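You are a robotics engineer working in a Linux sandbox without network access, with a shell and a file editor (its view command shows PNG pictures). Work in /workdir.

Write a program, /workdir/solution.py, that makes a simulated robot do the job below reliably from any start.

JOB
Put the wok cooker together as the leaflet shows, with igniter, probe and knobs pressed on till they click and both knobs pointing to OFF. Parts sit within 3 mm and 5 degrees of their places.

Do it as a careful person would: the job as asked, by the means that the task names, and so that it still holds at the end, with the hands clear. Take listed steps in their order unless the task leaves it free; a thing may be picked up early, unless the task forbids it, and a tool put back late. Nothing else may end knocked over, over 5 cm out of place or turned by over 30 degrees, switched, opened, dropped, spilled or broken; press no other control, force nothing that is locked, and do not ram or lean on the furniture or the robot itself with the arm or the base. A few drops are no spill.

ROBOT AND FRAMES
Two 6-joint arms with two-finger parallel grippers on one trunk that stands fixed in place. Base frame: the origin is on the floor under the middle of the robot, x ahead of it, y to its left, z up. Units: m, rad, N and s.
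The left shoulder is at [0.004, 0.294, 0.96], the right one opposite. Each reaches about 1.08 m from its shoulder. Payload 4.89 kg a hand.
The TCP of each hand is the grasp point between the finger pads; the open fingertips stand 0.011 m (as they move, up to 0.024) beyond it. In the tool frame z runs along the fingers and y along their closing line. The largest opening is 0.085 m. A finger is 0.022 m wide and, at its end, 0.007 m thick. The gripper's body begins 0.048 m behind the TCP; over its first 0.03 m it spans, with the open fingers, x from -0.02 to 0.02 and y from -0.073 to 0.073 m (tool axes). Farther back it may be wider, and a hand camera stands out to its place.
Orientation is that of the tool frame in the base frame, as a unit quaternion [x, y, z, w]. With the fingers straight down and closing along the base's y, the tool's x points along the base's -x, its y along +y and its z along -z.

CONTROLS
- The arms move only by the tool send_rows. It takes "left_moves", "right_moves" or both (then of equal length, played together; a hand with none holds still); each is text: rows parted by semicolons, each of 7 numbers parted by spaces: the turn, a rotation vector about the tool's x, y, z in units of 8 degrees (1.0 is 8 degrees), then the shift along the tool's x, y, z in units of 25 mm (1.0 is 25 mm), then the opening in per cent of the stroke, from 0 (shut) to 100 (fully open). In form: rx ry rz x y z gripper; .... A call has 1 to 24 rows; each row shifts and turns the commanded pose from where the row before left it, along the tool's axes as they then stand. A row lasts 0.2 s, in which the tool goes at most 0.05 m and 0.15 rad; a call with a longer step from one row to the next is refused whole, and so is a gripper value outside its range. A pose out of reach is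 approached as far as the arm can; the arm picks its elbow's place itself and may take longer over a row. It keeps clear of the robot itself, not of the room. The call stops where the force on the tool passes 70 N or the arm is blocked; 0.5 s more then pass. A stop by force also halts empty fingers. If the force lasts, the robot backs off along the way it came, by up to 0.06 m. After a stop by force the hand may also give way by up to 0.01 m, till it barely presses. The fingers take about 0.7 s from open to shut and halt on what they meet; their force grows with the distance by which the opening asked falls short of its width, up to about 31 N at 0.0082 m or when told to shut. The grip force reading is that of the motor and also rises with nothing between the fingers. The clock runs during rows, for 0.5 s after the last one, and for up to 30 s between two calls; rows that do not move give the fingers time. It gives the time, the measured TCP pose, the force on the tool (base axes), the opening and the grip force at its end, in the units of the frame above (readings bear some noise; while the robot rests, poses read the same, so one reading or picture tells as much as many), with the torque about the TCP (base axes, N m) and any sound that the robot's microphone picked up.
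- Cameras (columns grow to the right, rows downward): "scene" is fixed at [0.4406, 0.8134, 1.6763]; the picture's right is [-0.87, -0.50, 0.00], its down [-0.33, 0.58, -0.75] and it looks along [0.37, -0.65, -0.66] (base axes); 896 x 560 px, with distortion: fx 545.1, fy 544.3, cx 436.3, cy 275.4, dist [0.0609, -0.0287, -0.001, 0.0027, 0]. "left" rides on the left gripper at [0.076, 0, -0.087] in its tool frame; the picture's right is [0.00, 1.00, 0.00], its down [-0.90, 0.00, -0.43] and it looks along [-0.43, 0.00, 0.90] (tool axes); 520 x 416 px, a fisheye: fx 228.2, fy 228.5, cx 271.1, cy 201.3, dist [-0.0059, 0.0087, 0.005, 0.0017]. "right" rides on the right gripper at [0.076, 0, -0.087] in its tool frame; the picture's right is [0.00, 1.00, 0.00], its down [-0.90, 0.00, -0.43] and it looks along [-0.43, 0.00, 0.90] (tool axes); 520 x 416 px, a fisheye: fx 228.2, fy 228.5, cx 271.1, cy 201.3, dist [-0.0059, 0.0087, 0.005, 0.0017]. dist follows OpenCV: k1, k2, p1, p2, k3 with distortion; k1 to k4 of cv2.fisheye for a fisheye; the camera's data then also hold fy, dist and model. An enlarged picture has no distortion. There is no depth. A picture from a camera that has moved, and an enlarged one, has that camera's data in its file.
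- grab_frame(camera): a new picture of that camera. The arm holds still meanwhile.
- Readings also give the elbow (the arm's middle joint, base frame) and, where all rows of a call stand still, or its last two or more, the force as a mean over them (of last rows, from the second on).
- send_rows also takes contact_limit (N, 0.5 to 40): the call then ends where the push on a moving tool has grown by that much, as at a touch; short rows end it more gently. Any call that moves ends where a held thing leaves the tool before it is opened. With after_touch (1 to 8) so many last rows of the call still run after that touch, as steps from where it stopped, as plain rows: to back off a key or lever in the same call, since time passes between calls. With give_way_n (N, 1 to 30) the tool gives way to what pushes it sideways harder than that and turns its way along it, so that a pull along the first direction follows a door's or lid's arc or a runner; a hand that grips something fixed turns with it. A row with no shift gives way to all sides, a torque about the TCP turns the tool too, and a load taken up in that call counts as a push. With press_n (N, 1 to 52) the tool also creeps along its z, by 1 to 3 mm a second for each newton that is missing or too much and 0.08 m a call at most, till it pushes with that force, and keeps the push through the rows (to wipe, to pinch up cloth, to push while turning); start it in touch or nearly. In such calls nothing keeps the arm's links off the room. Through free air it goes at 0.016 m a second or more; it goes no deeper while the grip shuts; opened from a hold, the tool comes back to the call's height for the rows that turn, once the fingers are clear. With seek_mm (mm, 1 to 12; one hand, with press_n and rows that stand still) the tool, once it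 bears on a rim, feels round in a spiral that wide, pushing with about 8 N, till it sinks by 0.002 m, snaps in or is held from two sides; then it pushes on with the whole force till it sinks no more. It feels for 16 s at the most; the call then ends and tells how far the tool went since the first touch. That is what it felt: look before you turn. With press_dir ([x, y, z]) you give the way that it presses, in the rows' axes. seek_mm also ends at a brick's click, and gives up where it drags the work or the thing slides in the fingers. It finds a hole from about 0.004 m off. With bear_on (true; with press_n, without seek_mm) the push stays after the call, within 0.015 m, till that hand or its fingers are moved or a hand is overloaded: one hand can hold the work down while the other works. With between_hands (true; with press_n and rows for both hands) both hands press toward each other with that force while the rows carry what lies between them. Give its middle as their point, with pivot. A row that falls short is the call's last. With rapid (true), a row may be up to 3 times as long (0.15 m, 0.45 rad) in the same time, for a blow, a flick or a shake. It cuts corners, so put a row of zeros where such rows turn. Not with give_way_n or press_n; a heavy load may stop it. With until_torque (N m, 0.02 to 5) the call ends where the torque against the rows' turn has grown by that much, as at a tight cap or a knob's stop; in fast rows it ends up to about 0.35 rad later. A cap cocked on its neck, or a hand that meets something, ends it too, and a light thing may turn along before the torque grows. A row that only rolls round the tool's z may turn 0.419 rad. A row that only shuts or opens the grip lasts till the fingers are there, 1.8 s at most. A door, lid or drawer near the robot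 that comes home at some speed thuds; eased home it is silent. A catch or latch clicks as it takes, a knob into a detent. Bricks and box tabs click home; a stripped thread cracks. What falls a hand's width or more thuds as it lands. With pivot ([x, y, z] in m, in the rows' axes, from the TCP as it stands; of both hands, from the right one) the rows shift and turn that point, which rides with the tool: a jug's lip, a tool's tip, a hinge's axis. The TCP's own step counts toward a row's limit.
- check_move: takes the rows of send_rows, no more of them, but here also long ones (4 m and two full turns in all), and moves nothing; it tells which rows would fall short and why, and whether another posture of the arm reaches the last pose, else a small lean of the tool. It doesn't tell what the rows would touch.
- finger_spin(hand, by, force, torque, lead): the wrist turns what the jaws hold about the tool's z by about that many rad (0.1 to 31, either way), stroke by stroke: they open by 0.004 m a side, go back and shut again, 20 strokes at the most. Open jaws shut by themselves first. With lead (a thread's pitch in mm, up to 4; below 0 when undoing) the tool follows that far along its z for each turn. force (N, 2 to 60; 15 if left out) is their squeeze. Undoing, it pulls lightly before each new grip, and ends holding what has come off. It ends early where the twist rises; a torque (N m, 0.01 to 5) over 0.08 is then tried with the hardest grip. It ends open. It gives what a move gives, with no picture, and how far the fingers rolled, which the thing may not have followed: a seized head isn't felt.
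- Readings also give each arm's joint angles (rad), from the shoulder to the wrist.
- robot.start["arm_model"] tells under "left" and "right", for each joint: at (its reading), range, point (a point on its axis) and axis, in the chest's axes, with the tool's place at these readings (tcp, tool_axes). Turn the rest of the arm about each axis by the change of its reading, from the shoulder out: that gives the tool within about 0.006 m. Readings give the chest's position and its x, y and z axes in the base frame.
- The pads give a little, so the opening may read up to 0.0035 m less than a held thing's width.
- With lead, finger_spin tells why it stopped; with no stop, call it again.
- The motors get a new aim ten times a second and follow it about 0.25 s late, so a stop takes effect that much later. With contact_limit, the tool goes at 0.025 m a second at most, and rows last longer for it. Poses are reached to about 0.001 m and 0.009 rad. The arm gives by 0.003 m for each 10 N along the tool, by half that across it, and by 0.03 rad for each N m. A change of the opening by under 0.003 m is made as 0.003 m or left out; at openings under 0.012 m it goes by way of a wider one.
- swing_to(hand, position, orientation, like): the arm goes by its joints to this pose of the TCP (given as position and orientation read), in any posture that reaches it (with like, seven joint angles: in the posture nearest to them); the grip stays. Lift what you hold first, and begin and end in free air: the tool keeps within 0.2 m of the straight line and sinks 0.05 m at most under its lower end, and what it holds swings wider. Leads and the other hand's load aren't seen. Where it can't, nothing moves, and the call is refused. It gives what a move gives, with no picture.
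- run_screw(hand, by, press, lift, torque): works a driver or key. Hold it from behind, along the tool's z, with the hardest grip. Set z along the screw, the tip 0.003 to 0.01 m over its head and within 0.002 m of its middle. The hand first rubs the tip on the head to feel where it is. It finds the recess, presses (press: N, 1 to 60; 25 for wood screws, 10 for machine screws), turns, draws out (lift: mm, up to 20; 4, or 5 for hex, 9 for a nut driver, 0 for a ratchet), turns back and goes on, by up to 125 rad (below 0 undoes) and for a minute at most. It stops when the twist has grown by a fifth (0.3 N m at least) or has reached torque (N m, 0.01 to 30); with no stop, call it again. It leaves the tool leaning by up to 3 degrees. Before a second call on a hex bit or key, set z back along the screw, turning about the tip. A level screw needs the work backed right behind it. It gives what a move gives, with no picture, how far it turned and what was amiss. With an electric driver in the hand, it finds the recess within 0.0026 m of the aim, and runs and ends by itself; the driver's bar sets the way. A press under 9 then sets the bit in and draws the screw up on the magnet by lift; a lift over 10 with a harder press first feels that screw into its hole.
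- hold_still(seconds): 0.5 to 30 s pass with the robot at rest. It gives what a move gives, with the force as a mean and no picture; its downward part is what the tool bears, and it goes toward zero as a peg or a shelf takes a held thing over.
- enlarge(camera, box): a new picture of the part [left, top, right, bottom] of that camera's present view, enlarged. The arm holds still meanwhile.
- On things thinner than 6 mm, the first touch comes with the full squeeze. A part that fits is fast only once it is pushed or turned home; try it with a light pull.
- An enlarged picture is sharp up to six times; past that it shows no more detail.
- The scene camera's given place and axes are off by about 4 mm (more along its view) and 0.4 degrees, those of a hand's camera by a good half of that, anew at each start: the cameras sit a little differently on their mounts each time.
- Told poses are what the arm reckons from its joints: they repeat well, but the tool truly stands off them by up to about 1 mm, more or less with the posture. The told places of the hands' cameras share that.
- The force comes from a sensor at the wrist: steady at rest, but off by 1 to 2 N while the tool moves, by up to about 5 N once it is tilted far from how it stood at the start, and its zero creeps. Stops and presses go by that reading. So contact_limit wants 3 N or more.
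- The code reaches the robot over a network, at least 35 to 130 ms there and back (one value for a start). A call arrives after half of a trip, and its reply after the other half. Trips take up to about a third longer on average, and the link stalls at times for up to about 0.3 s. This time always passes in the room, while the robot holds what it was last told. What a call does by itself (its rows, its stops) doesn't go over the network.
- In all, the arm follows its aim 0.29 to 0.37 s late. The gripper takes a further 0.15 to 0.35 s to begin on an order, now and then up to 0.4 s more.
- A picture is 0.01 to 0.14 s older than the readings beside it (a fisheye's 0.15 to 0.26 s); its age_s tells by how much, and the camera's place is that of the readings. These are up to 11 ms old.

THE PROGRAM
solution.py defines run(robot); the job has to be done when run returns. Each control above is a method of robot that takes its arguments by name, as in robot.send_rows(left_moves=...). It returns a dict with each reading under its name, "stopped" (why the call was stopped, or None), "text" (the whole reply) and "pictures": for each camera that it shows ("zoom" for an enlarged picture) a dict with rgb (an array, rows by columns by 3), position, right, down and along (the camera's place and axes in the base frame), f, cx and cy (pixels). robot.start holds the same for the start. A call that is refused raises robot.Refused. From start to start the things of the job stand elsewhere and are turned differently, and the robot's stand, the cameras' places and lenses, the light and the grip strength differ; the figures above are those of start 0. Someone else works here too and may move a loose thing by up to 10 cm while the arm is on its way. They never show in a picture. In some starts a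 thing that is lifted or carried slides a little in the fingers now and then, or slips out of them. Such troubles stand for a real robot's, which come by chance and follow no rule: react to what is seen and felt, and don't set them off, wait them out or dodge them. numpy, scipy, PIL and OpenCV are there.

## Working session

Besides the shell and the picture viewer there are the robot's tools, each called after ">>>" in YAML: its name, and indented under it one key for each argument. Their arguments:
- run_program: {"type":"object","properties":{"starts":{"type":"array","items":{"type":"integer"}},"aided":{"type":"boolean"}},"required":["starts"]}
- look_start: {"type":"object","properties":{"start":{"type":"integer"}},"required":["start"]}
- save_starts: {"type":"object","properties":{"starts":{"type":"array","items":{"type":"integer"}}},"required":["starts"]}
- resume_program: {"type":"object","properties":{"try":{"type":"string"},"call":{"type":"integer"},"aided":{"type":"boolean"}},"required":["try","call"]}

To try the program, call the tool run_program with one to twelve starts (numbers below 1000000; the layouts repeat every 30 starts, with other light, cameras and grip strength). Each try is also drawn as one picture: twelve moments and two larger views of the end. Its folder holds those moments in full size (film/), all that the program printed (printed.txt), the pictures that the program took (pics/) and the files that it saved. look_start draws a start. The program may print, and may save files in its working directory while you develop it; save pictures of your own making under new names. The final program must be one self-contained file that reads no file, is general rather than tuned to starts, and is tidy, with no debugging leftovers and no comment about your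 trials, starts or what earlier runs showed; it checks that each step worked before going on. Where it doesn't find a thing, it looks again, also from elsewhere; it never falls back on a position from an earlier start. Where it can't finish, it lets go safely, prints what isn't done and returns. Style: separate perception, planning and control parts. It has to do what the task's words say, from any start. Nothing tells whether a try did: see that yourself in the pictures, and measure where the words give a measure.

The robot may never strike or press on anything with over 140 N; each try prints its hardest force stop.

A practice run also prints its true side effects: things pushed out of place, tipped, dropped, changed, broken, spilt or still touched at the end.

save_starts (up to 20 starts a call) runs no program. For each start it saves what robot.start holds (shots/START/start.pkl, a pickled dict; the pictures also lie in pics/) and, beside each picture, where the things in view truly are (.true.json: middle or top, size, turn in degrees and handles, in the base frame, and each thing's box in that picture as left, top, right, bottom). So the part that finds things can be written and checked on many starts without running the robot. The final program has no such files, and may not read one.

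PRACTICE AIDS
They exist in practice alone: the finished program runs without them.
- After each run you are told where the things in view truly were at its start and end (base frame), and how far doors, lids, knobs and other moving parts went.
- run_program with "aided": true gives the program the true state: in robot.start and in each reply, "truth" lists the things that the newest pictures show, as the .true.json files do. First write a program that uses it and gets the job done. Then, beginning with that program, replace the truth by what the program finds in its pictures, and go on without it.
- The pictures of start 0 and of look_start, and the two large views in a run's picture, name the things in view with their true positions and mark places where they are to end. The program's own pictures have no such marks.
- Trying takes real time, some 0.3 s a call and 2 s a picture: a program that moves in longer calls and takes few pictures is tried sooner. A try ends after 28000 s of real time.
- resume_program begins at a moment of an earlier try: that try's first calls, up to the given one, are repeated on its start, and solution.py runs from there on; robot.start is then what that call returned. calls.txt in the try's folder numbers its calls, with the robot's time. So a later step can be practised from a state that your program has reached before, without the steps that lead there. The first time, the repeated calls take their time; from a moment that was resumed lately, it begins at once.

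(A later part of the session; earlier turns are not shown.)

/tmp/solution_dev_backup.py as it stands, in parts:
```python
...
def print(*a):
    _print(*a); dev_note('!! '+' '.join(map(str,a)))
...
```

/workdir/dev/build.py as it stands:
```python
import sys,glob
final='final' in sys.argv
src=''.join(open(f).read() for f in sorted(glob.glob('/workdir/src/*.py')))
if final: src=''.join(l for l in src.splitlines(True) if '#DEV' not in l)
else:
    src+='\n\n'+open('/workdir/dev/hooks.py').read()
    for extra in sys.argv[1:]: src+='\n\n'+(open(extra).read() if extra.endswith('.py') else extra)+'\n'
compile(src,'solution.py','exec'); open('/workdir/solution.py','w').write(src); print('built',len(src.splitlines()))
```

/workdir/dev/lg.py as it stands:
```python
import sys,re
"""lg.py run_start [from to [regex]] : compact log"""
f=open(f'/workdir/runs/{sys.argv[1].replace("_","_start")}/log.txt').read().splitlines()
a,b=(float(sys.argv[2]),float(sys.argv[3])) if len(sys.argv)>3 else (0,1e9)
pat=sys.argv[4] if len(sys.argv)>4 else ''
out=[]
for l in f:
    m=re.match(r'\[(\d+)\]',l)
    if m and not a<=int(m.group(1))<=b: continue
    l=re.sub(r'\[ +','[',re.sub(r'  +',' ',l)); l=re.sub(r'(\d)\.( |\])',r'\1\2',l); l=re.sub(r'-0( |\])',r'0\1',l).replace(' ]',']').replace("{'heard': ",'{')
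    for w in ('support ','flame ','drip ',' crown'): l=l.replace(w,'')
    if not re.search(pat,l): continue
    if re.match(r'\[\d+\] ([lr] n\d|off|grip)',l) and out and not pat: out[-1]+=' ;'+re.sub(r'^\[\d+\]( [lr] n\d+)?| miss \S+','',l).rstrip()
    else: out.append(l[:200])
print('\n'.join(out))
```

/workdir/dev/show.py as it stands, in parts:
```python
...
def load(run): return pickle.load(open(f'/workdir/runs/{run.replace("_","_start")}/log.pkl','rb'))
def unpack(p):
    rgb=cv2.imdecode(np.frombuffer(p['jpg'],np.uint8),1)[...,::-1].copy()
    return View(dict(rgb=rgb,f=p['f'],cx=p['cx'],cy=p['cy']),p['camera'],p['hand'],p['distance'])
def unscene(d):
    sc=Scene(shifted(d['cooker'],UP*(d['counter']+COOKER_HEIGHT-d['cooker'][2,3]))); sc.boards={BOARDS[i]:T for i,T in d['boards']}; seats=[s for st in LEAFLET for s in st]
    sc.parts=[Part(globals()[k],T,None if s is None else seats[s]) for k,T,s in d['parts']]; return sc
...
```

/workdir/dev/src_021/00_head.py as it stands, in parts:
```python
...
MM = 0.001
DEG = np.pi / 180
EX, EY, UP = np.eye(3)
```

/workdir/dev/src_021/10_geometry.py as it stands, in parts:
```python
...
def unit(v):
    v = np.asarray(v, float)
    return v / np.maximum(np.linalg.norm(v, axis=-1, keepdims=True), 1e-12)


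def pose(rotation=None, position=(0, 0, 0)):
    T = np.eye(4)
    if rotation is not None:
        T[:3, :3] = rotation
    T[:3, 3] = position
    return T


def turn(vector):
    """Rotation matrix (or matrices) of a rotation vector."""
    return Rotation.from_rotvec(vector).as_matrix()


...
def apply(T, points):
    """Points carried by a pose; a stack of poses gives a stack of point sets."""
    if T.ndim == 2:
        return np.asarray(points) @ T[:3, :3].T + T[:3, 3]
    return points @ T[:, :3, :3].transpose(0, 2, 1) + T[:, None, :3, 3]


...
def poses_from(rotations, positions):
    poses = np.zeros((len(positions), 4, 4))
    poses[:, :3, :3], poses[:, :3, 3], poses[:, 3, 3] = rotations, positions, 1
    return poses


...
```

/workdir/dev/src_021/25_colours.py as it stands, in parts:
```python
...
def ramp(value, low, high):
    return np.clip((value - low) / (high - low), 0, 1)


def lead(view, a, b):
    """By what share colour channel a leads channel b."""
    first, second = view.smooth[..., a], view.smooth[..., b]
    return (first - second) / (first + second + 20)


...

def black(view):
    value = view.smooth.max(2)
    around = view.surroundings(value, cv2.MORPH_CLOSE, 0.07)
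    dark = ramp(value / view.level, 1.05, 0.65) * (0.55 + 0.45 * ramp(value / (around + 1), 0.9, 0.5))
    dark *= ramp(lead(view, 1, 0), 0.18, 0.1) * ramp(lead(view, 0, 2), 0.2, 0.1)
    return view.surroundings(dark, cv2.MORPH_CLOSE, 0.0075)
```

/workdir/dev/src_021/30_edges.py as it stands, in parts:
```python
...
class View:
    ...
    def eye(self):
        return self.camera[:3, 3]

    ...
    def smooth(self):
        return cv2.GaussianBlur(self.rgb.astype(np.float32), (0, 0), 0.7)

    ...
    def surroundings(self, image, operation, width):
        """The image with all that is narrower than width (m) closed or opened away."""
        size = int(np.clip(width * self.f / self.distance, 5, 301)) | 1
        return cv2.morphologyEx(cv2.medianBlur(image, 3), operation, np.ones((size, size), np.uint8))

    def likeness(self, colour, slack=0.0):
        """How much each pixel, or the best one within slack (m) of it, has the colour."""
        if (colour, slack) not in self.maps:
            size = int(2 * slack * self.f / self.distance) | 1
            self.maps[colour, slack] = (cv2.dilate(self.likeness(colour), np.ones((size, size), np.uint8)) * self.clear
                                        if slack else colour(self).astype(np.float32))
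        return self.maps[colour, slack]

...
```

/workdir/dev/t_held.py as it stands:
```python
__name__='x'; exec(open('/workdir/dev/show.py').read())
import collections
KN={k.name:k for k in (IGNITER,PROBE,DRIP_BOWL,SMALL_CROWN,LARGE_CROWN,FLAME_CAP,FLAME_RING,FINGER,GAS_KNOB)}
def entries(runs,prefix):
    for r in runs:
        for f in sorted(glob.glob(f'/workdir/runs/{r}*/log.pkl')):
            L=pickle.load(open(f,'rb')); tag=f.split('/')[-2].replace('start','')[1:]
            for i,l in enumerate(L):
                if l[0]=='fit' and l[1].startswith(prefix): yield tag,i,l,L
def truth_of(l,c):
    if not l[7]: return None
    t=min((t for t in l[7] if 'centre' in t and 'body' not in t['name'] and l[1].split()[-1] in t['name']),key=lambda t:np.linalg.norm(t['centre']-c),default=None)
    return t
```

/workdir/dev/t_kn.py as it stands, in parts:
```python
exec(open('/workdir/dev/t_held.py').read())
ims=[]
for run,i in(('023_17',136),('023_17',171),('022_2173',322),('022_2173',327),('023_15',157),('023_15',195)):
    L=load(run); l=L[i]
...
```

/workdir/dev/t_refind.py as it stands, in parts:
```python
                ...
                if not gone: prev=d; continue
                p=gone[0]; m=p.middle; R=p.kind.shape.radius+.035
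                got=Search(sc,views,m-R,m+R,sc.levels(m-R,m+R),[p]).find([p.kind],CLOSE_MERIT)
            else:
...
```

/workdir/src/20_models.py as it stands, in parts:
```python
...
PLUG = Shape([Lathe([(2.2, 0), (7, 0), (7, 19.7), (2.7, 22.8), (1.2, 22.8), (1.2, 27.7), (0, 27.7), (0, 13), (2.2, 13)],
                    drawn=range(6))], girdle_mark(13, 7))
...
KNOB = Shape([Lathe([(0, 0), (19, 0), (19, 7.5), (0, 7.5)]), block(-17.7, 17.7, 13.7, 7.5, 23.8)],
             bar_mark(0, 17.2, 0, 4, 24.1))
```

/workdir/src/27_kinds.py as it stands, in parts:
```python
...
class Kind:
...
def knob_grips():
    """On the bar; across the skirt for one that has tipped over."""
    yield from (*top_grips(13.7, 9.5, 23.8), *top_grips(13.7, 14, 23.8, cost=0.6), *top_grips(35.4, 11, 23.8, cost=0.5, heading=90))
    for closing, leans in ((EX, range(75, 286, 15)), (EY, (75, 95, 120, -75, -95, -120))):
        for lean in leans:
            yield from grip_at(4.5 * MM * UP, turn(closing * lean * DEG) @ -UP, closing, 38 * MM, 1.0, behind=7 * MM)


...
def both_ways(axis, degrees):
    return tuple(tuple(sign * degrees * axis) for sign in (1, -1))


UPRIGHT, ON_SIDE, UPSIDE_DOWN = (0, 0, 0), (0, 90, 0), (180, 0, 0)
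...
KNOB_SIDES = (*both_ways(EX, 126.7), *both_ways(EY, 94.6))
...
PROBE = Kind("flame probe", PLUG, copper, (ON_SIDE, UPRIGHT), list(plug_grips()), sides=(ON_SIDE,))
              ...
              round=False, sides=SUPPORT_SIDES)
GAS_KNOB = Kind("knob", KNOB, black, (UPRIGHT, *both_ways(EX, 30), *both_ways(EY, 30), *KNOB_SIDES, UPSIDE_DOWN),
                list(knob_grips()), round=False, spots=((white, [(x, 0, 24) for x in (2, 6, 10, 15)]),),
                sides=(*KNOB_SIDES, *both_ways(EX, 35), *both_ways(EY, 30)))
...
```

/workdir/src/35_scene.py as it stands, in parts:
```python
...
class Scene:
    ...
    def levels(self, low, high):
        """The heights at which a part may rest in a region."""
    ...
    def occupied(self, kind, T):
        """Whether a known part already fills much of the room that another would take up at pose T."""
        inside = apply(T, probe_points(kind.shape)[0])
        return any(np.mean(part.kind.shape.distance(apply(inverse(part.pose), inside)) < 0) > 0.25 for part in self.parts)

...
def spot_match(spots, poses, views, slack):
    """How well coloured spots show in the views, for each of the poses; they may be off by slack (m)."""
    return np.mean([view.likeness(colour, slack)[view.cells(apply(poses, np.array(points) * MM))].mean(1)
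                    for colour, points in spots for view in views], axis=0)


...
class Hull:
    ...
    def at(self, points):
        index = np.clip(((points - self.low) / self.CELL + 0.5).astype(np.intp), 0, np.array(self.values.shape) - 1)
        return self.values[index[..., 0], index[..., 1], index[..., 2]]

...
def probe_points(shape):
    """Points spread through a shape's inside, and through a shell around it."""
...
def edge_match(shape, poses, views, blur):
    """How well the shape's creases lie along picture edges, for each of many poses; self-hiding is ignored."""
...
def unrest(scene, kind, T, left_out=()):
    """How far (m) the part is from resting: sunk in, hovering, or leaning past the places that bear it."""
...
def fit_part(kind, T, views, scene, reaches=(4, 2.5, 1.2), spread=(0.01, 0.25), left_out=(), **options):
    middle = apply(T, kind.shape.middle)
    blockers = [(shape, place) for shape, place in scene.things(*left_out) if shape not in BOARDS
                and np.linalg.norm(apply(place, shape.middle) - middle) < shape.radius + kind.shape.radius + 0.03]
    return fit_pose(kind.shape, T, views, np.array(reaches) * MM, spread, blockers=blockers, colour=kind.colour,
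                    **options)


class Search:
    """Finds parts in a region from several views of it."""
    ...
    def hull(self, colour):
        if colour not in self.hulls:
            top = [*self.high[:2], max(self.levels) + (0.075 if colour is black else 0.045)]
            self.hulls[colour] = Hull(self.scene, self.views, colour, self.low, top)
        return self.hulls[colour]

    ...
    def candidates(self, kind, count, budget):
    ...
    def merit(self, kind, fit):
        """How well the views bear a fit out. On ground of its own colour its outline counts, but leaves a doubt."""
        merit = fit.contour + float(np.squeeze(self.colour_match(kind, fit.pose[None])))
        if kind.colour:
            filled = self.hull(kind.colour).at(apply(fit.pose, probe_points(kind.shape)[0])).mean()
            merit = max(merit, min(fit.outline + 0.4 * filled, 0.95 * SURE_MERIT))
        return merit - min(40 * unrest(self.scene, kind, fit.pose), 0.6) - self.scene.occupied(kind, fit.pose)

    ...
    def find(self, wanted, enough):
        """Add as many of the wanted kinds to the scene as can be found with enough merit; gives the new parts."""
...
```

```bash
cd /workdir && cat > dev/t_kn2.py <<'EOF'
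exec(open('/workdir/dev/t_held.py').read())
CASES=[('023_17',136,(.551,-.076,.929)),('023_17',152,(.548,-.076,.922)),('023_17',171,(.547,-.076,.925)),('022_2173',322,(.555,-.247,.925)),('022_2173',327,(.555,-.247,.925)),
('023_15',153,(.612,-.038,.931)),('023_15',185,(.612,-.038,.931)),('023_1',117,(.554,-.134,.929)),('023_1',121,(.554,-.134,.929)),('023_19',197,(.789,-.183,.929)),('023_19',201,(.789,-.183,.929)),
('023_15',157,(.559,.056,.92)),('023_17',188,(.489,-.145,.919)),
('023_15',12,None),('023_15',189,None),('023_15',195,None),('023_15',222,None),('023_15',260,None),('023_17',200,None),('023_17',206,None),('023_17',254,None)]
def setup(run,i):
    L=load(run); l=L[i]; views=[unpack(p) for p in l[2]]; sc=unscene(l[3])
    prev=next(q[6] if q[0]=='fit' else q[3] for q in L[i-1::-1] if q[0] in('fit','found')); old=unscene(prev)
    same=lambda p,S:any(q.kind is p.kind and np.allclose(q.pose,p.pose) for q in S.parts)
    new=[p for p in sc.parts if not same(p,old)]; gone=[p for p in old.parts if not same(p,sc)]
    sc.parts=[p for p in sc.parts if p not in new]
    rays=[unit(v.camera[:3,:3]@[*((v.size/2-v.centre)/v.f),1]) for v in views]
    m=np.linalg.solve(sum(np.eye(3)-np.outer(u,u) for u in rays),sum((np.eye(3)-np.outer(u,u))@v.eye for u,v in zip(rays,views)))
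    R=KNOB.radius+.035 if l[1]=='inspect' else .154
    return Search(sc,views,m-R,m+R,sc.levels(m-R,m+R),gone if l[1]=='inspect' else ()),new,l[1]
def parts(S,fit):
    k=GAS_KNOB; T=fit.pose; h=S.hull(black); ins,ar=probe_points(KNOB)
    return 'merit %.2f c%.2f o%.2f s%.2f fill %.2f around %.2f spot %.2f unrest %.1f edge %.2f t%.0f %s'%(S.merit(k,fit),fit.contour,fit.outline,fit.support,h.at(apply(T,ins)).mean(),h.at(apply(T,ar)).mean(),spot_match(k.spots,T[None],S.views,1.5*MM)[0],1000*unrest(S.scene,k,T),edge_match(KNOB,T[None],S.views,1.5*MM)[0],np.degrees(np.arccos(T[2,2].clip(-1,1))),apply(T,KNOB.middle).round(3))
if __name__=='x' and sys.argv[0].endswith('t_kn2.py'):
  for run,i,c in CASES:
    S,new,what=setup(run,i); t0=time.time()
    if c:
        Rs=np.concatenate([turn(np.outer(np.arange(36),UP)*10*DEG)@turn(np.array(r)*DEG) for r in GAS_KNOB.rests])
        P=poses_from(Rs,np.array(c)-Rs@KNOB.middle); e=edge_match(KNOB,P,S.views,2*MM)
        fits=[fit_part(GAS_KNOB,P[k],S.views,S.scene) for k in np.argsort(-e)[:12]]
        print(run,i,what,'TRUE ',parts(S,max(fits,key=lambda f:f.outline+f.support)))
    t0=time.time(); got=S.find([GAS_KNOB],0.6); S.scene.parts=[p for p in S.scene.parts if p not in got]; S.hulls={}
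    for p in got: print(run,i,what,'  got',parts(S,fit_part(GAS_KNOB,p.pose,S.views,S.scene,(1.2,))),'%.2f %.0fs'%(p.merit,time.time()-t0))
EOF
python3 dev/t_kn2.py
```

```text
023_17 136 inspect TRUE  merit 1.00 c0.44 o0.63 s0.43 fill 0.58 around 0.03 spot 0.08 unrest 0.0 edge 0.42 t90 [ 0.551 -0.076  0.929]
023_17 136 inspect   got merit 0.99 c0.45 o0.63 s0.43 fill 0.57 around 0.03 spot 0.08 unrest 0.0 edge 0.42 t90 [ 0.551 -0.076  0.929] 1.00 1s
023_17 152 inspect TRUE  merit 1.35 c0.57 o0.68 s0.52 fill 0.92 around 0.16 spot 0.07 unrest 0.0 edge 0.49 t180 [ 0.548 -0.076  0.922]
023_17 152 inspect   got merit 1.37 c0.56 o0.67 s0.51 fill 0.93 around 0.15 spot 0.08 unrest 0.0 edge 0.48 t180 [ 0.548 -0.076  0.922] 1.37 1s
023_17 171 comb TRUE  merit 0.72 c0.50 o0.59 s0.49 fill 0.25 around 0.04 spot 0.24 unrest 0.0 edge 0.44 t127 [ 0.549 -0.075  0.922]
023_17 171 comb   got merit 0.97 c0.29 o0.40 s0.25 fill 0.97 around 0.35 spot 0.00 unrest 0.0 edge 0.20 t92 [0.629 0.047 0.916] 0.96 2s
022_2173 322 comb TRUE  merit 0.43 c0.37 o0.46 s0.27 fill 0.29 around 0.06 spot 0.00 unrest 3.5 edge 0.31 t39 [ 0.556 -0.247  0.923]
022_2173 322 comb   got merit 0.74 c0.20 o0.32 s0.18 fill 0.88 around 0.34 spot 0.14 unrest 1.6 edge 0.35 t80 [ 0.636 -0.015  1.   ] 0.74 7s
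022_2173 327 inspect TRUE  merit 1.11 c0.36 o0.56 s0.37 fill 0.82 around 0.09 spot 0.00 unrest 0.0 edge 0.42 t127 [ 0.556 -0.247  0.923]
022_2173 327 inspect   got merit 1.11 c0.36 o0.55 s0.37 fill 0.82 around 0.09 spot 0.00 unrest 0.0 edge 0.43 t127 [ 0.556 -0.247  0.923] 1.11 1s
023_15 153 comb TRUE  merit 1.18 c0.49 o0.60 s0.45 fill 0.72 around 0.04 spot 0.00 unrest 0.0 edge 0.31 t93 [ 0.612 -0.038  0.929]
023_15 153 comb   got merit 1.11 c0.40 o0.60 s0.40 fill 0.38 around 0.09 spot 1.00 unrest 0.0 edge 0.65 t33 [0.559 0.057 0.919] 1.11 1s
023_15 185 comb TRUE  merit 0.70 c0.25 o0.70 s0.23 fill 0.00 around 0.00 spot 0.00 unrest 0.0 edge 0.03 t98 [ 0.611 -0.04   0.932]
023_15 185 comb   got merit 0.59 c0.25 o0.36 s0.24 fill 0.92 around 0.38 spot 0.03 unrest 7.0 edge 0.30 t114 [ 0.789 -0.052  0.914] 0.88 4s
023_1 117 comb TRUE  merit 1.02 c0.38 o0.54 s0.36 fill 0.68 around 0.05 spot 0.04 unrest 0.0 edge 0.29 t92 [ 0.554 -0.134  0.929]
023_1 117 comb   got merit 1.07 c0.37 o0.54 s0.36 fill 0.71 around 0.03 spot 0.00 unrest 0.0 edge 0.28 t92 [ 0.554 -0.134  0.928] 1.08 1s
023_1 121 inspect TRUE  merit 0.90 c0.30 o0.52 s0.31 fill 0.63 around 0.04 spot 0.14 unrest 0.0 edge 0.34 t93 [ 0.554 -0.134  0.929]
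023_1 121 inspect   got merit 0.89 c0.30 o0.52 s0.31 fill 0.63 around 0.04 spot 0.14 unrest 0.0 edge 0.34 t93 [ 0.554 -0.134  0.929] 0.89 1s
023_19 197 comb TRUE  merit 1.06 c0.50 o0.67 s0.44 fill 0.60 around 0.05 spot 0.59 unrest 0.0 edge 0.34 t94 [ 0.789 -0.183  0.929]
023_19 197 comb   got merit 1.12 c0.50 o0.66 s0.43 fill 0.65 around 0.04 spot 0.54 unrest 0.0 edge 0.27 t94 [ 0.789 -0.183  0.929] 1.11 2s
023_19 201 inspect TRUE  merit 1.11 c0.45 o0.67 s0.44 fill 0.70 around 0.05 spot 0.58 unrest 0.0 edge 0.46 t93 [ 0.789 -0.183  0.929]
023_19 201 inspect   got merit 1.13 c0.45 o0.67 s0.42 fill 0.72 around 0.04 spot 0.50 unrest 0.0 edge 0.40 t93 [ 0.789 -0.183  0.93 ] 1.13 1s
023_15 157 inspect TRUE  merit 1.04 c0.34 o0.61 s0.36 fill 0.50 around 0.26 spot 1.00 unrest 0.0 edge 0.85 t33 [0.559 0.056 0.92 ]
023_15 157 inspect   got merit 1.04 c0.34 o0.61 s0.36 fill 0.51 around 0.26 spot 1.00 unrest 0.0 edge 0.85 t33 [0.559 0.056 0.92 ] 1.04 1s
023_17 188 inspect TRUE  merit 1.38 c0.35 o0.64 s0.37 fill 0.88 around 0.30 spot 1.00 unrest 0.0 edge 0.86 t28 [ 0.489 -0.145  0.919]
023_17 188 inspect   got merit 1.38 c0.35 o0.64 s0.37 fill 0.88 around 0.30 spot 1.00 unrest 0.0 edge 0.86 t28 [ 0.489 -0.145  0.919] 1.38 1s
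023_15 12 inspect   got merit 0.97 c0.08 o0.17 s0.09 fill 0.72 around 0.28 spot 1.00 unrest 0.0 edge 0.12 t9 [ 0.789 -0.062  0.911] 1.00 2s
023_15 189 inspect   got merit 0.85 c0.22 o0.30 s0.20 fill 0.98 around 0.43 spot 0.12 unrest 0.2 edge 0.42 t112 [ 0.79  -0.026  0.918] 0.86 2s
023_15 195 inspect   got merit 0.92 c0.09 o0.19 s0.10 fill 0.86 around 0.36 spot 0.87 unrest 0.5 edge 0.13 t18 [ 0.787 -0.052  0.915] 0.95 3s
023_15 222 inspect   got merit 1.08 c0.09 o0.21 s0.10 fill 0.87 around 0.33 spot 0.98 unrest 0.0 edge 0.14 t10 [ 0.788 -0.058  0.913] 1.06 3s
023_15 260 inspect   got merit 0.78 c0.09 o0.20 s0.10 fill 0.74 around 0.35 spot 0.93 unrest 2.1 edge 0.23 t11 [ 0.788 -0.081  0.91 ] 0.91 3s
023_17 200 inspect   got merit 1.16 c0.23 o0.31 s0.18 fill 0.84 around 0.33 spot 0.95 unrest 0.1 edge 0.40 t66 [ 0.729 -0.095  0.942] 1.16 1s
023_17 206 inspect   got merit 0.92 c0.08 o0.20 s0.09 fill 0.68 around 0.30 spot 1.00 unrest 0.0 edge 0.30 t46 [ 0.746 -0.128  0.92 ] 0.92 3s
023_17 254 inspect   got merit 0.85 c0.08 o0.17 s0.10 fill 0.75 around 0.42 spot 1.00 unrest 1.0 edge 0.31 t49 [ 0.745 -0.131  0.917] 0.87 3s
```

```bash
cd /workdir && cat > dev/t_outl.py <<'EOF'
exec(open('/workdir/dev/t_held.py').read())
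rows=collections.defaultdict(list)
for r in sys.argv[1:]:
  for f in sorted(glob.glob(f'/workdir/runs/{r}*/log.pkl')):
    L=pickle.load(open(f,'rb')); tag=f.split('/')[-2].replace('start',''); prev=None
    TR=[t for l in L if l[0]=='fit' and l[7] for t in l[7] if 'centre' in t]
    for i,l in enumerate(L):
        if l[0]=='found' and prev:
            sc=unscene(l[3]); old=unscene(prev); views=None
            for p in list(sc.parts):
                if not any(q.kind is p.kind and np.allclose(q.pose,p.pose) for q in old.parts) and not p.seat:
                    views=views or [unpack(q) for q in l[2]]
                    key=p.kind.name.split()[-1]
                    d=min([np.linalg.norm(t['centre']-p.middle) for t in TR if key in t['name']],default=1)
                    fit=fit_part(p.kind,p.pose,views,sc,(1.2,),left_out=[p])
                    rows[('close' if l[1]=='inspect' else 'far',p.kind.name,d<.008)].append((round(fit.outline,2),tag,i))
        if l[0] in('fit','found'): prev=l[6] if l[0]=='fit' else l[3]
for k in sorted(rows):
    v=sorted(rows[k],reverse=not k[2]); print(k,len(v),'med %.2f'%np.median([x[0] for x in v]),[(float(a),b,c) for a,b,c in v[:3]])
EOF
python3 dev/t_outl.py 023 022 021 017 015 014
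```

```text
('close', 'brass crown', np.True_) 19 med 0.72 [(0.63, '017_1241', 87), (0.63, '021_1241', 91), (0.66, '014_11', 86)]
('close', 'drip bowl', np.True_) 3 med 0.61 [(0.55, '017_1147', 19), (0.61, '022_3096', 104), (0.65, '015_22', 69)]
('close', 'flame cap', np.True_) 11 med 0.81 [(0.66, '023_1', 62), (0.69, '023_17', 84), (0.71, '023_19', 86)]
('close', 'flame probe', np.False_) 1 med 0.71 [(0.71, '017_1273', 40)]
('close', 'flame probe', np.True_) 72 med 0.75 [(0.66, '021_2173', 44), (0.66, '022_2173', 46), (0.68, '017_1273', 46)]
('close', 'flame ring', np.True_) 7 med 0.57 [(0.52, '014_16', 13), (0.54, '022_3289', 13), (0.56, '022_2173', 13)]
('close', 'grey crown', np.True_) 5 med 0.67 [(0.66, '021_2074', 194), (0.66, '022_2074', 158), (0.67, '022_3064', 126)]
('close', 'igniter', np.True_) 87 med 0.82 [(0.4, '021_1051', 23), (0.75, '022_2074', 87), (0.76, '022_2074', 19)]
('close', 'knob', np.False_) 34 med 0.17 [(0.32, '023_15', 298), (0.22, '023_15', 326), (0.22, '023_15', 306)]
('close', 'knob', np.True_) 59 med 0.64 [(0.52, '023_1', 121), (0.54, '017_1241', 240), (0.55, '021_1241', 251)]
('close', 'support finger', np.True_) 63 med 0.68 [(0.59, '021_2173', 284), (0.61, '022_2173', 283), (0.63, '022_3257', 13)]
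('far', 'brass crown', np.True_) 63 med 0.73 [(0.56, '015_21', 13), (0.57, '023_15', 17), (0.64, '014_15', 13)]
('far', 'drip bowl', np.True_) 57 med 0.60 [(0.53, '015_21', 13), (0.53, '017_1147', 15), (0.54, '021_1147', 15)]
('far', 'flame cap', np.True_) 64 med 0.79 [(0.48, '021_2105', 9), (0.54, '017_1116', 9), (0.66, '023_1', 58)]
('far', 'flame probe', np.False_) 1 med 0.54 [(0.54, '022_3289', 19)]
('far', 'flame probe', np.True_) 58 med 0.65 [(0.44, '017_1241', 16), (0.45, '021_1241', 16), (0.46, '014_11', 15)]
('far', 'flame ring', np.True_) 57 med 0.65 [(0.51, '014_16', 9), (0.55, '017_1020', 9), (0.56, '014_18', 9)]
('far', 'grey crown', np.True_) 57 med 0.66 [(0.52, '015_21', 13), (0.58, '022_2173', 19), (0.59, '021_2173', 19)]
('far', 'igniter', np.False_) 5 med 0.56 [(0.63, '022_3001', 15), (0.58, '014_15', 13), (0.56, '023_15', 17)]
('far', 'igniter', np.True_) 53 med 0.74 [(0.45, '023_1', 15), (0.53, '021_1051', 15), (0.57, '014_16', 19)]
('far', 'knob', np.False_) 10 med 0.36 [(0.46, '023_17', 196), (0.42, '023_15', 8), (0.39, '023_17', 171)]
('far', 'knob', np.True_) 120 med 0.63 [(0.28, '022_2173', 322), (0.48, '014_16', 9), (0.48, '015_21', 8)]
('far', 'support finger', np.False_) 12 med 0.30 [(0.36, '017_1337', 245), (0.36, '017_1337', 162), (0.35, '017_1337', 170)]
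('far', 'support finger', np.True_) 235 med 0.77 [(0.6, '015_26', 9), (0.62, '021_1337', 9), (0.64, '021_2105', 205)]
```

```bash
cd /workdir && python3 - <<'EOF'
p='src/25_colours.py'; s=open(p).read()
old=s[s.index('def black(view)'):]
new='''def grey(view):
    return ramp(lead(view, 1, 0), 0.18, 0.1) * ramp(lead(view, 0, 2), 0.2, 0.1)


def black(view):
    value = view.smooth.max(2)
    around = view.surroundings(value, cv2.MORPH_CLOSE, 0.07)
    dark = ramp(value / view.level, 1.05, 0.65) * (0.55 + 0.45 * ramp(value / (around + 1), 0.9, 0.5))
    return view.surroundings(dark * view.likeness(grey), cv2.MORPH_CLOSE, 0.0075)


def glossy_black(view):
    """Black that mirrors the lights: on a green board, a small patch of any grey is taken for it."""
    on_board = view.surroundings(view.likeness(green), cv2.MORPH_CLOSE, 0.05)
    return np.maximum(view.likeness(black), on_board * view.likeness(grey))


'''
s=s.replace(old,new); open(p,'w').write(s)
p='src/27_kinds.py'; s=open(p).read()
s=s.replace('GAS_KNOB = Kind("knob", KNOB, black, (UPRIGHT, *both_ways(EX, 30), *both_ways(EY, 30), *KNOB_SIDES, UPSIDE_DOWN),\n                list(knob_grips()), round=False,',
 'GAS_KNOB = Kind("knob", KNOB, glossy_black,\n                (UPRIGHT, *both_ways(EX, 30), *both_ways(EY, 30), *KNOB_SIDES, UPSIDE_DOWN),\n                list(knob_grips()), round=False,')
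open(p,'w').write(s)
p='src/35_scene.py'; s=open(p).read()
s=s.replace('''        return merit - min(40 * unrest(self.scene, kind, fit.pose), 0.6) - self.scene.occupied(kind, fit.pose)''',
'''        merit -= 3 * max(0.45 - fit.outline, 0) + min(40 * unrest(self.scene, kind, fit.pose), 0.6)
        return merit - self.scene.occupied(kind, fit.pose)''')
open(p,'w').write(s)
EOF
sed -i 's/S.hull(black)/S.hull(glossy_black)/' dev/t_kn2.py; python3 dev/build.py; python3 dev/t_kn2.py
```

```text
built 2560
023_17 136 inspect TRUE  merit 1.10 c0.46 o0.62 s0.44 fill 0.68 around 0.05 spot 0.08 unrest 0.0 edge 0.41 t90 [ 0.551 -0.076  0.929]
023_17 136 inspect   got merit 1.12 c0.47 o0.62 s0.45 fill 0.67 around 0.02 spot 0.08 unrest 0.0 edge 0.42 t90 [ 0.551 -0.076  0.929] 1.11 1s
023_17 152 inspect TRUE  merit 1.36 c0.58 o0.68 s0.53 fill 0.92 around 0.17 spot 0.07 unrest 0.0 edge 0.49 t180 [ 0.548 -0.076  0.922]
023_17 152 inspect   got merit 1.39 c0.57 o0.68 s0.53 fill 0.93 around 0.15 spot 0.08 unrest 0.0 edge 0.48 t180 [ 0.548 -0.076  0.922] 1.38 1s
023_17 171 comb TRUE  merit 1.31 c0.53 o0.59 s0.51 fill 0.92 around 0.17 spot 0.19 unrest 0.0 edge 0.49 t127 [ 0.549 -0.076  0.922]
023_17 171 comb   got merit 1.31 c0.52 o0.59 s0.50 fill 0.92 around 0.16 spot 0.24 unrest 0.0 edge 0.44 t127 [ 0.549 -0.075  0.922] 1.31 1s
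022_2173 322 comb TRUE  merit 0.45 c0.36 o0.46 s0.26 fill 0.31 around 0.07 spot 0.00 unrest 3.5 edge 0.31 t39 [ 0.556 -0.247  0.923]
022_2173 327 inspect TRUE  merit 1.18 c0.36 o0.56 s0.37 fill 0.90 around 0.10 spot 0.18 unrest 0.0 edge 0.37 t127 [ 0.555 -0.247  0.923]
022_2173 327 inspect   got merit 1.16 c0.36 o0.55 s0.37 fill 0.89 around 0.11 spot 0.00 unrest 0.0 edge 0.43 t127 [ 0.556 -0.247  0.923] 1.16 1s
023_15 153 comb TRUE  merit 1.23 c0.49 o0.60 s0.45 fill 0.76 around 0.02 spot 0.00 unrest 0.0 edge 0.28 t93 [ 0.612 -0.038  0.929]
023_15 153 comb   got merit 1.11 c0.41 o0.60 s0.40 fill 0.38 around 0.09 spot 1.00 unrest 0.0 edge 0.65 t33 [0.559 0.057 0.919] 1.11 1s
023_15 185 comb TRUE  merit 0.70 c0.25 o0.70 s0.23 fill 0.00 around 0.00 spot 0.00 unrest 0.0 edge 0.03 t98 [ 0.611 -0.04   0.932]
023_1 117 comb TRUE  merit 1.11 c0.38 o0.55 s0.36 fill 0.74 around 0.02 spot 0.00 unrest 0.0 edge 0.27 t92 [ 0.554 -0.134  0.928]
023_1 117 comb   got merit 1.10 c0.38 o0.54 s0.36 fill 0.74 around 0.02 spot 0.00 unrest 0.0 edge 0.27 t92 [ 0.554 -0.134  0.928] 1.11 1s
023_1 121 inspect TRUE  merit 0.92 c0.30 o0.52 s0.32 fill 0.63 around 0.02 spot 0.00 unrest 0.0 edge 0.38 t93 [ 0.554 -0.134  0.929]
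023_1 121 inspect   got merit 0.93 c0.30 o0.52 s0.32 fill 0.64 around 0.02 spot 0.14 unrest 0.0 edge 0.34 t93 [ 0.554 -0.134  0.929] 0.93 2s
023_19 197 comb TRUE  merit 1.09 c0.52 o0.66 s0.46 fill 0.61 around 0.05 spot 0.59 unrest 0.0 edge 0.34 t94 [ 0.789 -0.183  0.929]
023_19 197 comb   got merit 1.13 c0.52 o0.66 s0.44 fill 0.65 around 0.04 spot 0.54 unrest 0.0 edge 0.27 t94 [ 0.789 -0.183  0.929] 1.13 3s
023_19 201 inspect TRUE  merit 1.12 c0.45 o0.67 s0.44 fill 0.70 around 0.04 spot 0.58 unrest 0.0 edge 0.46 t94 [ 0.789 -0.183  0.929]
023_19 201 inspect   got merit 1.15 c0.45 o0.67 s0.42 fill 0.72 around 0.03 spot 0.50 unrest 0.0 edge 0.40 t93 [ 0.789 -0.183  0.93 ] 1.15 1s
023_15 157 inspect TRUE  merit 1.05 c0.35 o0.61 s0.36 fill 0.52 around 0.27 spot 1.00 unrest 0.0 edge 0.85 t33 [0.559 0.056 0.92 ]
023_15 157 inspect   got merit 1.05 c0.35 o0.61 s0.36 fill 0.52 around 0.28 spot 1.00 unrest 0.0 edge 0.85 t33 [0.559 0.056 0.92 ] 1.05 1s
023_17 188 inspect TRUE  merit 1.38 c0.35 o0.64 s0.37 fill 0.88 around 0.30 spot 1.00 unrest 0.0 edge 0.85 t28 [ 0.489 -0.145  0.919]
023_17 188 inspect   got merit 1.38 c0.35 o0.64 s0.37 fill 0.88 around 0.30 spot 1.00 unrest 0.0 edge 0.86 t28 [ 0.489 -0.145  0.919] 1.39 1s
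```

```bash
cd /workdir && (python3 dev/t_refind.py left,right,inspect,comb 022 014 015 > /tmp/r1.txt 2>&1 &) ; timeout 570 python3 dev/t_refind.py left,right,inspect,comb 021 017 > /tmp/r2.txt 2>&1; wc -l /tmp/r1.txt /tmp/r2.txt; cat /tmp/r1.txt /tmp/r2.txt | grep -v 'NEW \[\] LOST \[\]' | cut -c1-230
```

```text
  153 /tmp/r1.txt
  147 /tmp/r2.txt
  300 total
022_2074 87 inspect 0s min 0.00 NEW [] LOST ['igniter 0.00 [0.57  0.174 0.908]']
022_2074 105 inspect 1s min 0.00 NEW [] LOST ['igniter 0.00 [0.596 0.238 0.92 ]']
022_2173 81 inspect 0s min 0.00 NEW [] LOST ['igniter 0.00 [0.616 0.312 0.919]']
022_2173 283 inspect 1s min 0.00 NEW [] LOST ['finger 0.00 [ 0.58  -0.152  0.92 ]']
022_2173 322 comb 17s min 0.00 NEW [] LOST ['knob 0.00 [ 0.555 -0.247  0.924]']
022_2173 327 inspect 1s min 1.16 NEW ['knob 1.16 [ 0.556 -0.247  0.923]'] LOST []
022_2173 332 comb 10s min 1.14 NEW ['knob 1.14 [ 0.555 -0.247  0.923]'] LOST ['knob 0.00 [ 0.617 -0.339  0.923]']
022_2173 336 inspect 1s min 0.00 NEW [] LOST ['knob 0.00 [ 0.616 -0.339  0.922]']
022_2173 340 inspect 2s min 0.00 NEW [] LOST ['knob 0.00 [ 0.616 -0.339  0.923]']
022_2173 344 inspect 2s min 0.00 NEW [] LOST ['knob 0.00 [ 0.616 -0.339  0.923]']
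022_2173 350 inspect 2s min 0.00 NEW [] LOST ['knob 0.00 [ 0.616 -0.339  0.922]']
022_2173 354 inspect 2s min 0.00 NEW [] LOST ['knob 0.00 [ 0.616 -0.339  0.923]']
022_2173 360 inspect 2s min 0.00 NEW [] LOST ['knob 0.00 [ 0.616 -0.339  0.923]']
022_2173 364 inspect 2s min 0.00 NEW [] LOST ['knob 0.00 [ 0.616 -0.339  0.922]']
022_2173 370 inspect 2s min 0.00 NEW [] LOST ['knob 0.00 [ 0.616 -0.339  0.923]']
022_2173 374 inspect 1s min 0.00 NEW [] LOST ['knob 0.00 [ 0.616 -0.339  0.922]']
022_2173 380 inspect 2s min 0.00 NEW [] LOST ['knob 0.00 [ 0.616 -0.339  0.922]']
022_2173 384 inspect 2s min 0.00 NEW [] LOST ['knob 0.00 [ 0.616 -0.339  0.922]']
022_2173 390 inspect 2s min 0.00 NEW [] LOST ['knob 0.00 [ 0.616 -0.339  0.923]']
022_2173 394 inspect 2s min 0.00 NEW [] LOST ['knob 0.00 [ 0.616 -0.339  0.922]']
022_2173 400 inspect 2s min 0.00 NEW [] LOST ['knob 0.00 [ 0.616 -0.339  0.923]']
022_2173 404 inspect 2s min 0.00 NEW [] LOST ['knob 0.00 [ 0.616 -0.339  0.923]']
022_2173 410 inspect 2s min 0.00 NEW [] LOST ['knob 0.00 [ 0.616 -0.339  0.922]']
022_2173 414 inspect 2s min 0.00 NEW [] LOST ['knob 0.00 [ 0.616 -0.339  0.922]']
022_2173 420 inspect 2s min 0.00 NEW [] LOST ['knob 0.00 [ 0.616 -0.339  0.923]']
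022_2173 424 inspect 1s min 0.00 NEW [] LOST ['knob 0.00 [ 0.616 -0.339  0.922]']
022_2173 430 inspect 2s min 0.00 NEW [] LOST ['knob 0.00 [ 0.616 -0.339  0.923]']
022_2173 434 inspect 2s min 0.00 NEW [] LOST ['knob 0.00 [ 0.616 -0.339  0.922]']
022_2173 440 inspect 2s min 0.00 NEW [] LOST ['knob 0.00 [ 0.616 -0.339  0.922]']
022_2173 444 inspect 2s min 0.00 NEW [] LOST ['knob 0.00 [ 0.616 -0.339  0.922]']
022_2173 450 inspect 1s min 0.00 NEW [] LOST ['knob 0.00 [ 0.616 -0.339  0.923]']
022_2173 454 inspect 2s min 0.00 NEW [] LOST ['knob 0.00 [ 0.616 -0.339  0.922]']
022_2173 460 inspect 1s min 0.00 NEW [] LOST ['knob 0.00 [ 0.616 -0.339  0.923]']
022_2173 464 inspect 2s min 0.00 NEW [] LOST ['knob 0.00 [ 0.616 -0.339  0.922]']
022_2173 470 inspect 2s min 0.00 NEW [] LOST ['knob 0.00 [ 0.616 -0.339  0.923]']
022_2173 474 inspect 2s min 0.00 NEW [] LOST ['knob 0.00 [ 0.616 -0.339  0.922]']
022_2173 480 inspect 2s min 0.00 NEW [] LOST ['knob 0.00 [ 0.616 -0.339  0.922]']
022_2173 484 inspect 2s min 0.00 NEW [] LOST ['knob 0.00 [ 0.616 -0.339  0.923]']
022_2173 490 inspect 1s min 0.00 NEW [] LOST ['knob 0.00 [ 0.616 -0.339  0.922]']
022_2173 494 inspect 2s min 0.00 NEW [] LOST ['knob 0.00 [ 0.616 -0.339  0.922]']
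022_3064 54 inspect 0s min 0.00 NEW [] LOST ['igniter 0.00 [0.571 0.172 0.907]']
022_3064 72 inspect 1s min 0.00 NEW [] LOST ['igniter 0.00 [0.601 0.236 0.92 ]']
022_3064 126 inspect 1s min 0.00 NEW [] LOST ['bowl 0.00 [0.783 0.032 0.969]', 'probe 0.00 [0.783 0.006 0.992]', 'igniter 0.00 [0.782 0.063 0.992]', 'crown 0.00 [0.795 0.341 0.921]']
022_3096 73 inspect 1s min 0.00 NEW [] LOST ['igniter 0.00 [0.673 0.384 0.92 ]']
022_3096 258 inspect 1s min 0.00 NEW [] LOST ['finger 0.00 [ 0.65  -0.165  0.92 ]']
022_3160 161 inspect 1s min 0.00 NEW [] LOST ['cap 0.00 [0.884 0.085 1.002]', 'ring 0.00 [0.884 0.085 0.992]', 'crown 0.00 [0.884 0.085 0.989]', 'crown 0.00 [0.883 0.085 0.983]', 'bowl 0.00 [0.88  0.084 0.969]', 'probe 0.00 [0.883
022_3193 40 inspect 0s min 0.00 NEW [] LOST ['probe 0.00 [ 0.548 -0.171  0.919]']
022_3193 75 inspect 0s min 0.00 NEW [] LOST ['igniter 0.00 [0.618 0.311 0.92 ]']
022_3193 262 inspect 2s min 0.00 NEW [] LOST ['finger 0.00 [ 0.581 -0.153  0.921]']
022_3289 61 inspect 0s min 0.00 NEW [] LOST ['igniter 0.00 [0.75  0.523 0.92 ]']
021_1051 57 inspect 1s min 0.00 NEW [] LOST ['igniter 0.00 [0.557 0.564 0.919]']
021_1147 73 inspect 0s min 0.00 NEW [] LOST ['probe 0.00 [0.649 0.556 0.919]']
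021_2074 46 inspect 1s min 1.49 NEW [] LOST ['probe 0.00 [0.782 0.007 0.993]']
021_2074 146 inspect 0s min 0.00 NEW [] LOST ['igniter 0.00 [0.597 0.291 0.92 ]']
021_2138 63 inspect 0s min 0.00 NEW [] LOST ['probe 0.00 [0.754 0.697 0.918]']
021_2173 44 inspect 0s min 0.00 NEW [] LOST ['probe 0.00 [ 0.548 -0.175  0.918]']
021_2173 79 inspect 0s min 0.00 NEW [] LOST ['igniter 0.00 [0.616 0.309 0.919]']
021_2173 284 inspect 2s min 0.00 NEW [] LOST ['finger 0.00 [ 0.581 -0.151  0.92 ]']
021_2173 302 inspect 14s min 0.88 NEW [] LOST ['finger 0.00 [0.662 0.02  0.992]']
021_2238 59 inspect 0s min 0.00 NEW [] LOST ['probe 0.00 [0.713 0.386 0.919]']
017_1020 59 inspect 0s min 0.00 NEW [] LOST ['igniter 0.00 [0.699 0.352 0.919]']
```

```bash
cd /workdir && pkill -f t_refind; python3 - <<'EOF'
p='dev/t_refind.py'; s=open(p).read()
s=s.replace("""                p=gone[0]; m=p.middle; R=p.kind.shape.radius+.035
                got=Search(sc,views,m-R,m+R,sc.levels(m-R,m+R),[p])""","""                rays=[unit(v.camera[:3,:3]@[*((v.size/2-v.centre)/v.f),1]) for v in views]
                m=np.linalg.solve(sum(np.eye(3)-np.outer(u,u) for u in rays),sum((np.eye(3)-np.outer(u,u))@v.eye for u,v in zip(rays,views)))
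                sc.parts+=[p for p in new if p.seat]; new=[p for p in new if not p.seat]
                p=new[0] if new else gone[0]; hint=[q for q in gone if q.kind is p.kind and np.linalg.norm(q.middle-m)<.015]; R=p.kind.shape.radius+.035
                got=Search(sc,views,m-R,m+R,sc.levels(m-R,m+R),hint)""")
open(p,'w').write(s)
EOF
grep -c . /tmp/r1.txt; cut -d' ' -f1 /tmp/r1.txt /tmp/r2.txt | uniq | tr '\n' ' '
(python3 dev/t_refind.py inspect 022_2074 022_3064 022_3096 022_3160 022_3193 022_3289 021_1051 021_1147 021_2074 021_2138 021_2173 021_2238 017 015 014 > /tmp/r1.txt 2>&1 &) ; timeout 570 python3 dev/t_refind.py left,right 014 015 017 > /tmp/r2.txt 2>&1; wc -l /tmp/r1.txt /tmp/r2.txt; cat /tmp/r1.txt /tmp/r2.txt | grep -v 'NEW \[\] LOST \[\]' | cut -c1-230
```

```text
155
022_2074 022_2173 022_3001 022_3032 022_3064 022_3096 022_3128 022_3160 022_3193 022_3225 022_3257 022_3289 014_10 014_11 014_12 014_15 014_16 021_1051 021_1147 021_1241 021_1337 021_2012 021_2043 021_2074 021_2105 021_2138 021_2173 021_2205 021_2238 017_1020 017_1051   238 /tmp/r1.txt
   52 /tmp/r2.txt
  290 total
021_2138 45 inspect 1s min 0.00 NEW [] LOST ['probe 0.00 [0.809 0.629 0.919]']
017_1337 13 inspect 6s min 0.93 NEW ['finger 0.93 [0.671 0.022 0.944]'] LOST []
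017_1337 74 inspect 7s min 0.90 NEW ['finger 0.90 [0.671 0.022 0.944]'] LOST []
017_1337 149 inspect 7s min 0.95 NEW ['finger 0.95 [0.671 0.022 0.944]'] LOST []
017_1337 232 inspect 9s min 0.92 NEW ['finger 0.92 [0.671 0.022 0.944]'] LOST []
014_11 92 inspect 0s min 1.11 NEW ['crown 1.11 [0.689 0.418 0.922]'] LOST []
017_1241 16 left 4s min 1.06 NEW ['probe 1.30 [0.832 0.485 0.917]'] LOST ['probe 0.00 [0.839 0.489 0.917]']
```

```bash
cd /workdir && python3 dev/lg.py 021_2138 0 130 'probe' | cut -c1-150; python3 - <<'EOF'
import sys; sys.argv=['a']
exec(open('/workdir/dev/t_kn2.py').read())
S,new,_=setup('021_2138',45); p=new[0]
fit=fit_part(p.kind,p.pose,S.views,S.scene,(1.2,)); print(fit.contour,fit.outline,S.merit(p.kind,fit))
S.hints=[]
for k,f in S.candidates(PROBE,3,8000): print(round(S.merit(k,f),2),round(f.outline,2),apply(f.pose,PLUG.middle).round(3),f.pose[:3,2].round(2))
print(S.levels,S.low,S.high)
print([(q.merit,q.middle) for q in S.find([PROBE],.85)])
EOF
```

```text
[39] #13 left: igniter 1.63 [0.773 0.546 0.919] t90 | probe 1.51 [0.762 0.578 0.919] t90 | 1.43 [0.739 0.443 0.923] t0 | 1.20 [0.891 0.455 0.922] t0 |
[60] #21 inspect: probe 1.30 [0.763 0.578 0.919] t90
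[92] == probe left cost 2.6 tilt 35/55 gap 7 grip 13
[97] #41 pick probe: c0.00 s0.00 n139 mv[0.8 -0.8 0] tn[0 0 0.1] | [46.3 51.2 -0.4] t90
[104] #45 inspect: probe 0.85 [0.809 0.629 0.919] t90
[104] !! Trouble: the probe is not as it was seen.
[108] == probe >> left cost 3.7 tilt 0/0 gap 7 grip 7
[112] #49 pick probe: c0.47 s0.45 n146 mv[0 0.5 0] tn[0.2 -0.3 -0.6] | [1.1 -1.5 0.2] t90
[123] #55 held probe: c0.82 s0.80 n70 mv[0 0.3 -0.4] tn[-0.9 0 -0.1] | [1.6 -0.9 0.9] t90
0.42169005135973636 0.7548528639589832 0.9784999999999999
0.42 0.32 [0.803 0.625 0.923] [ 0.06 -0.31  0.95]
0.39 0.38 [0.804 0.626 0.918] [-0.07 -0.18  0.98]
0.45 0.35 [0.804 0.626 0.919] [-0.71 -0.1   0.69]
0.59 0.34 [0.803 0.625 0.926] [ 0.04 -0.09  0.99]
0.9 0.5 [0.806 0.627 0.919] [-0.82 -0.54  0.17]
0.63 0.37 [0.804 0.626 0.919] [ 0.53 -0.11 -0.84]
0.98 0.75 [0.809 0.629 0.919] [0.86 0.51 0.03]
0.25 0.31 [0.805 0.626 0.918] [-0.67 -0.03  0.74]
[np.float64(0.8988321652258835), np.float64(0.9108321652258835)] [0.70190917 0.51819959 0.86104758] [0.81709189 0.6333823  0.97623029]
[(np.float64(0.9853131510145732), array([0.80873621, 0.62893592, 0.91886936]))]
```

```bash
cd /workdir && python3 dev/build.py && python3 dev/mock.py 1 | tail -3; python3 dev/build.py dev/inject2.py
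```

```text
built 2560
The flame cap does not sit right.
Not done: flame cap, support finger, support finger, support finger, support finger, knob, knob.
clock 577 real 30 cpu 28
built 2599
```

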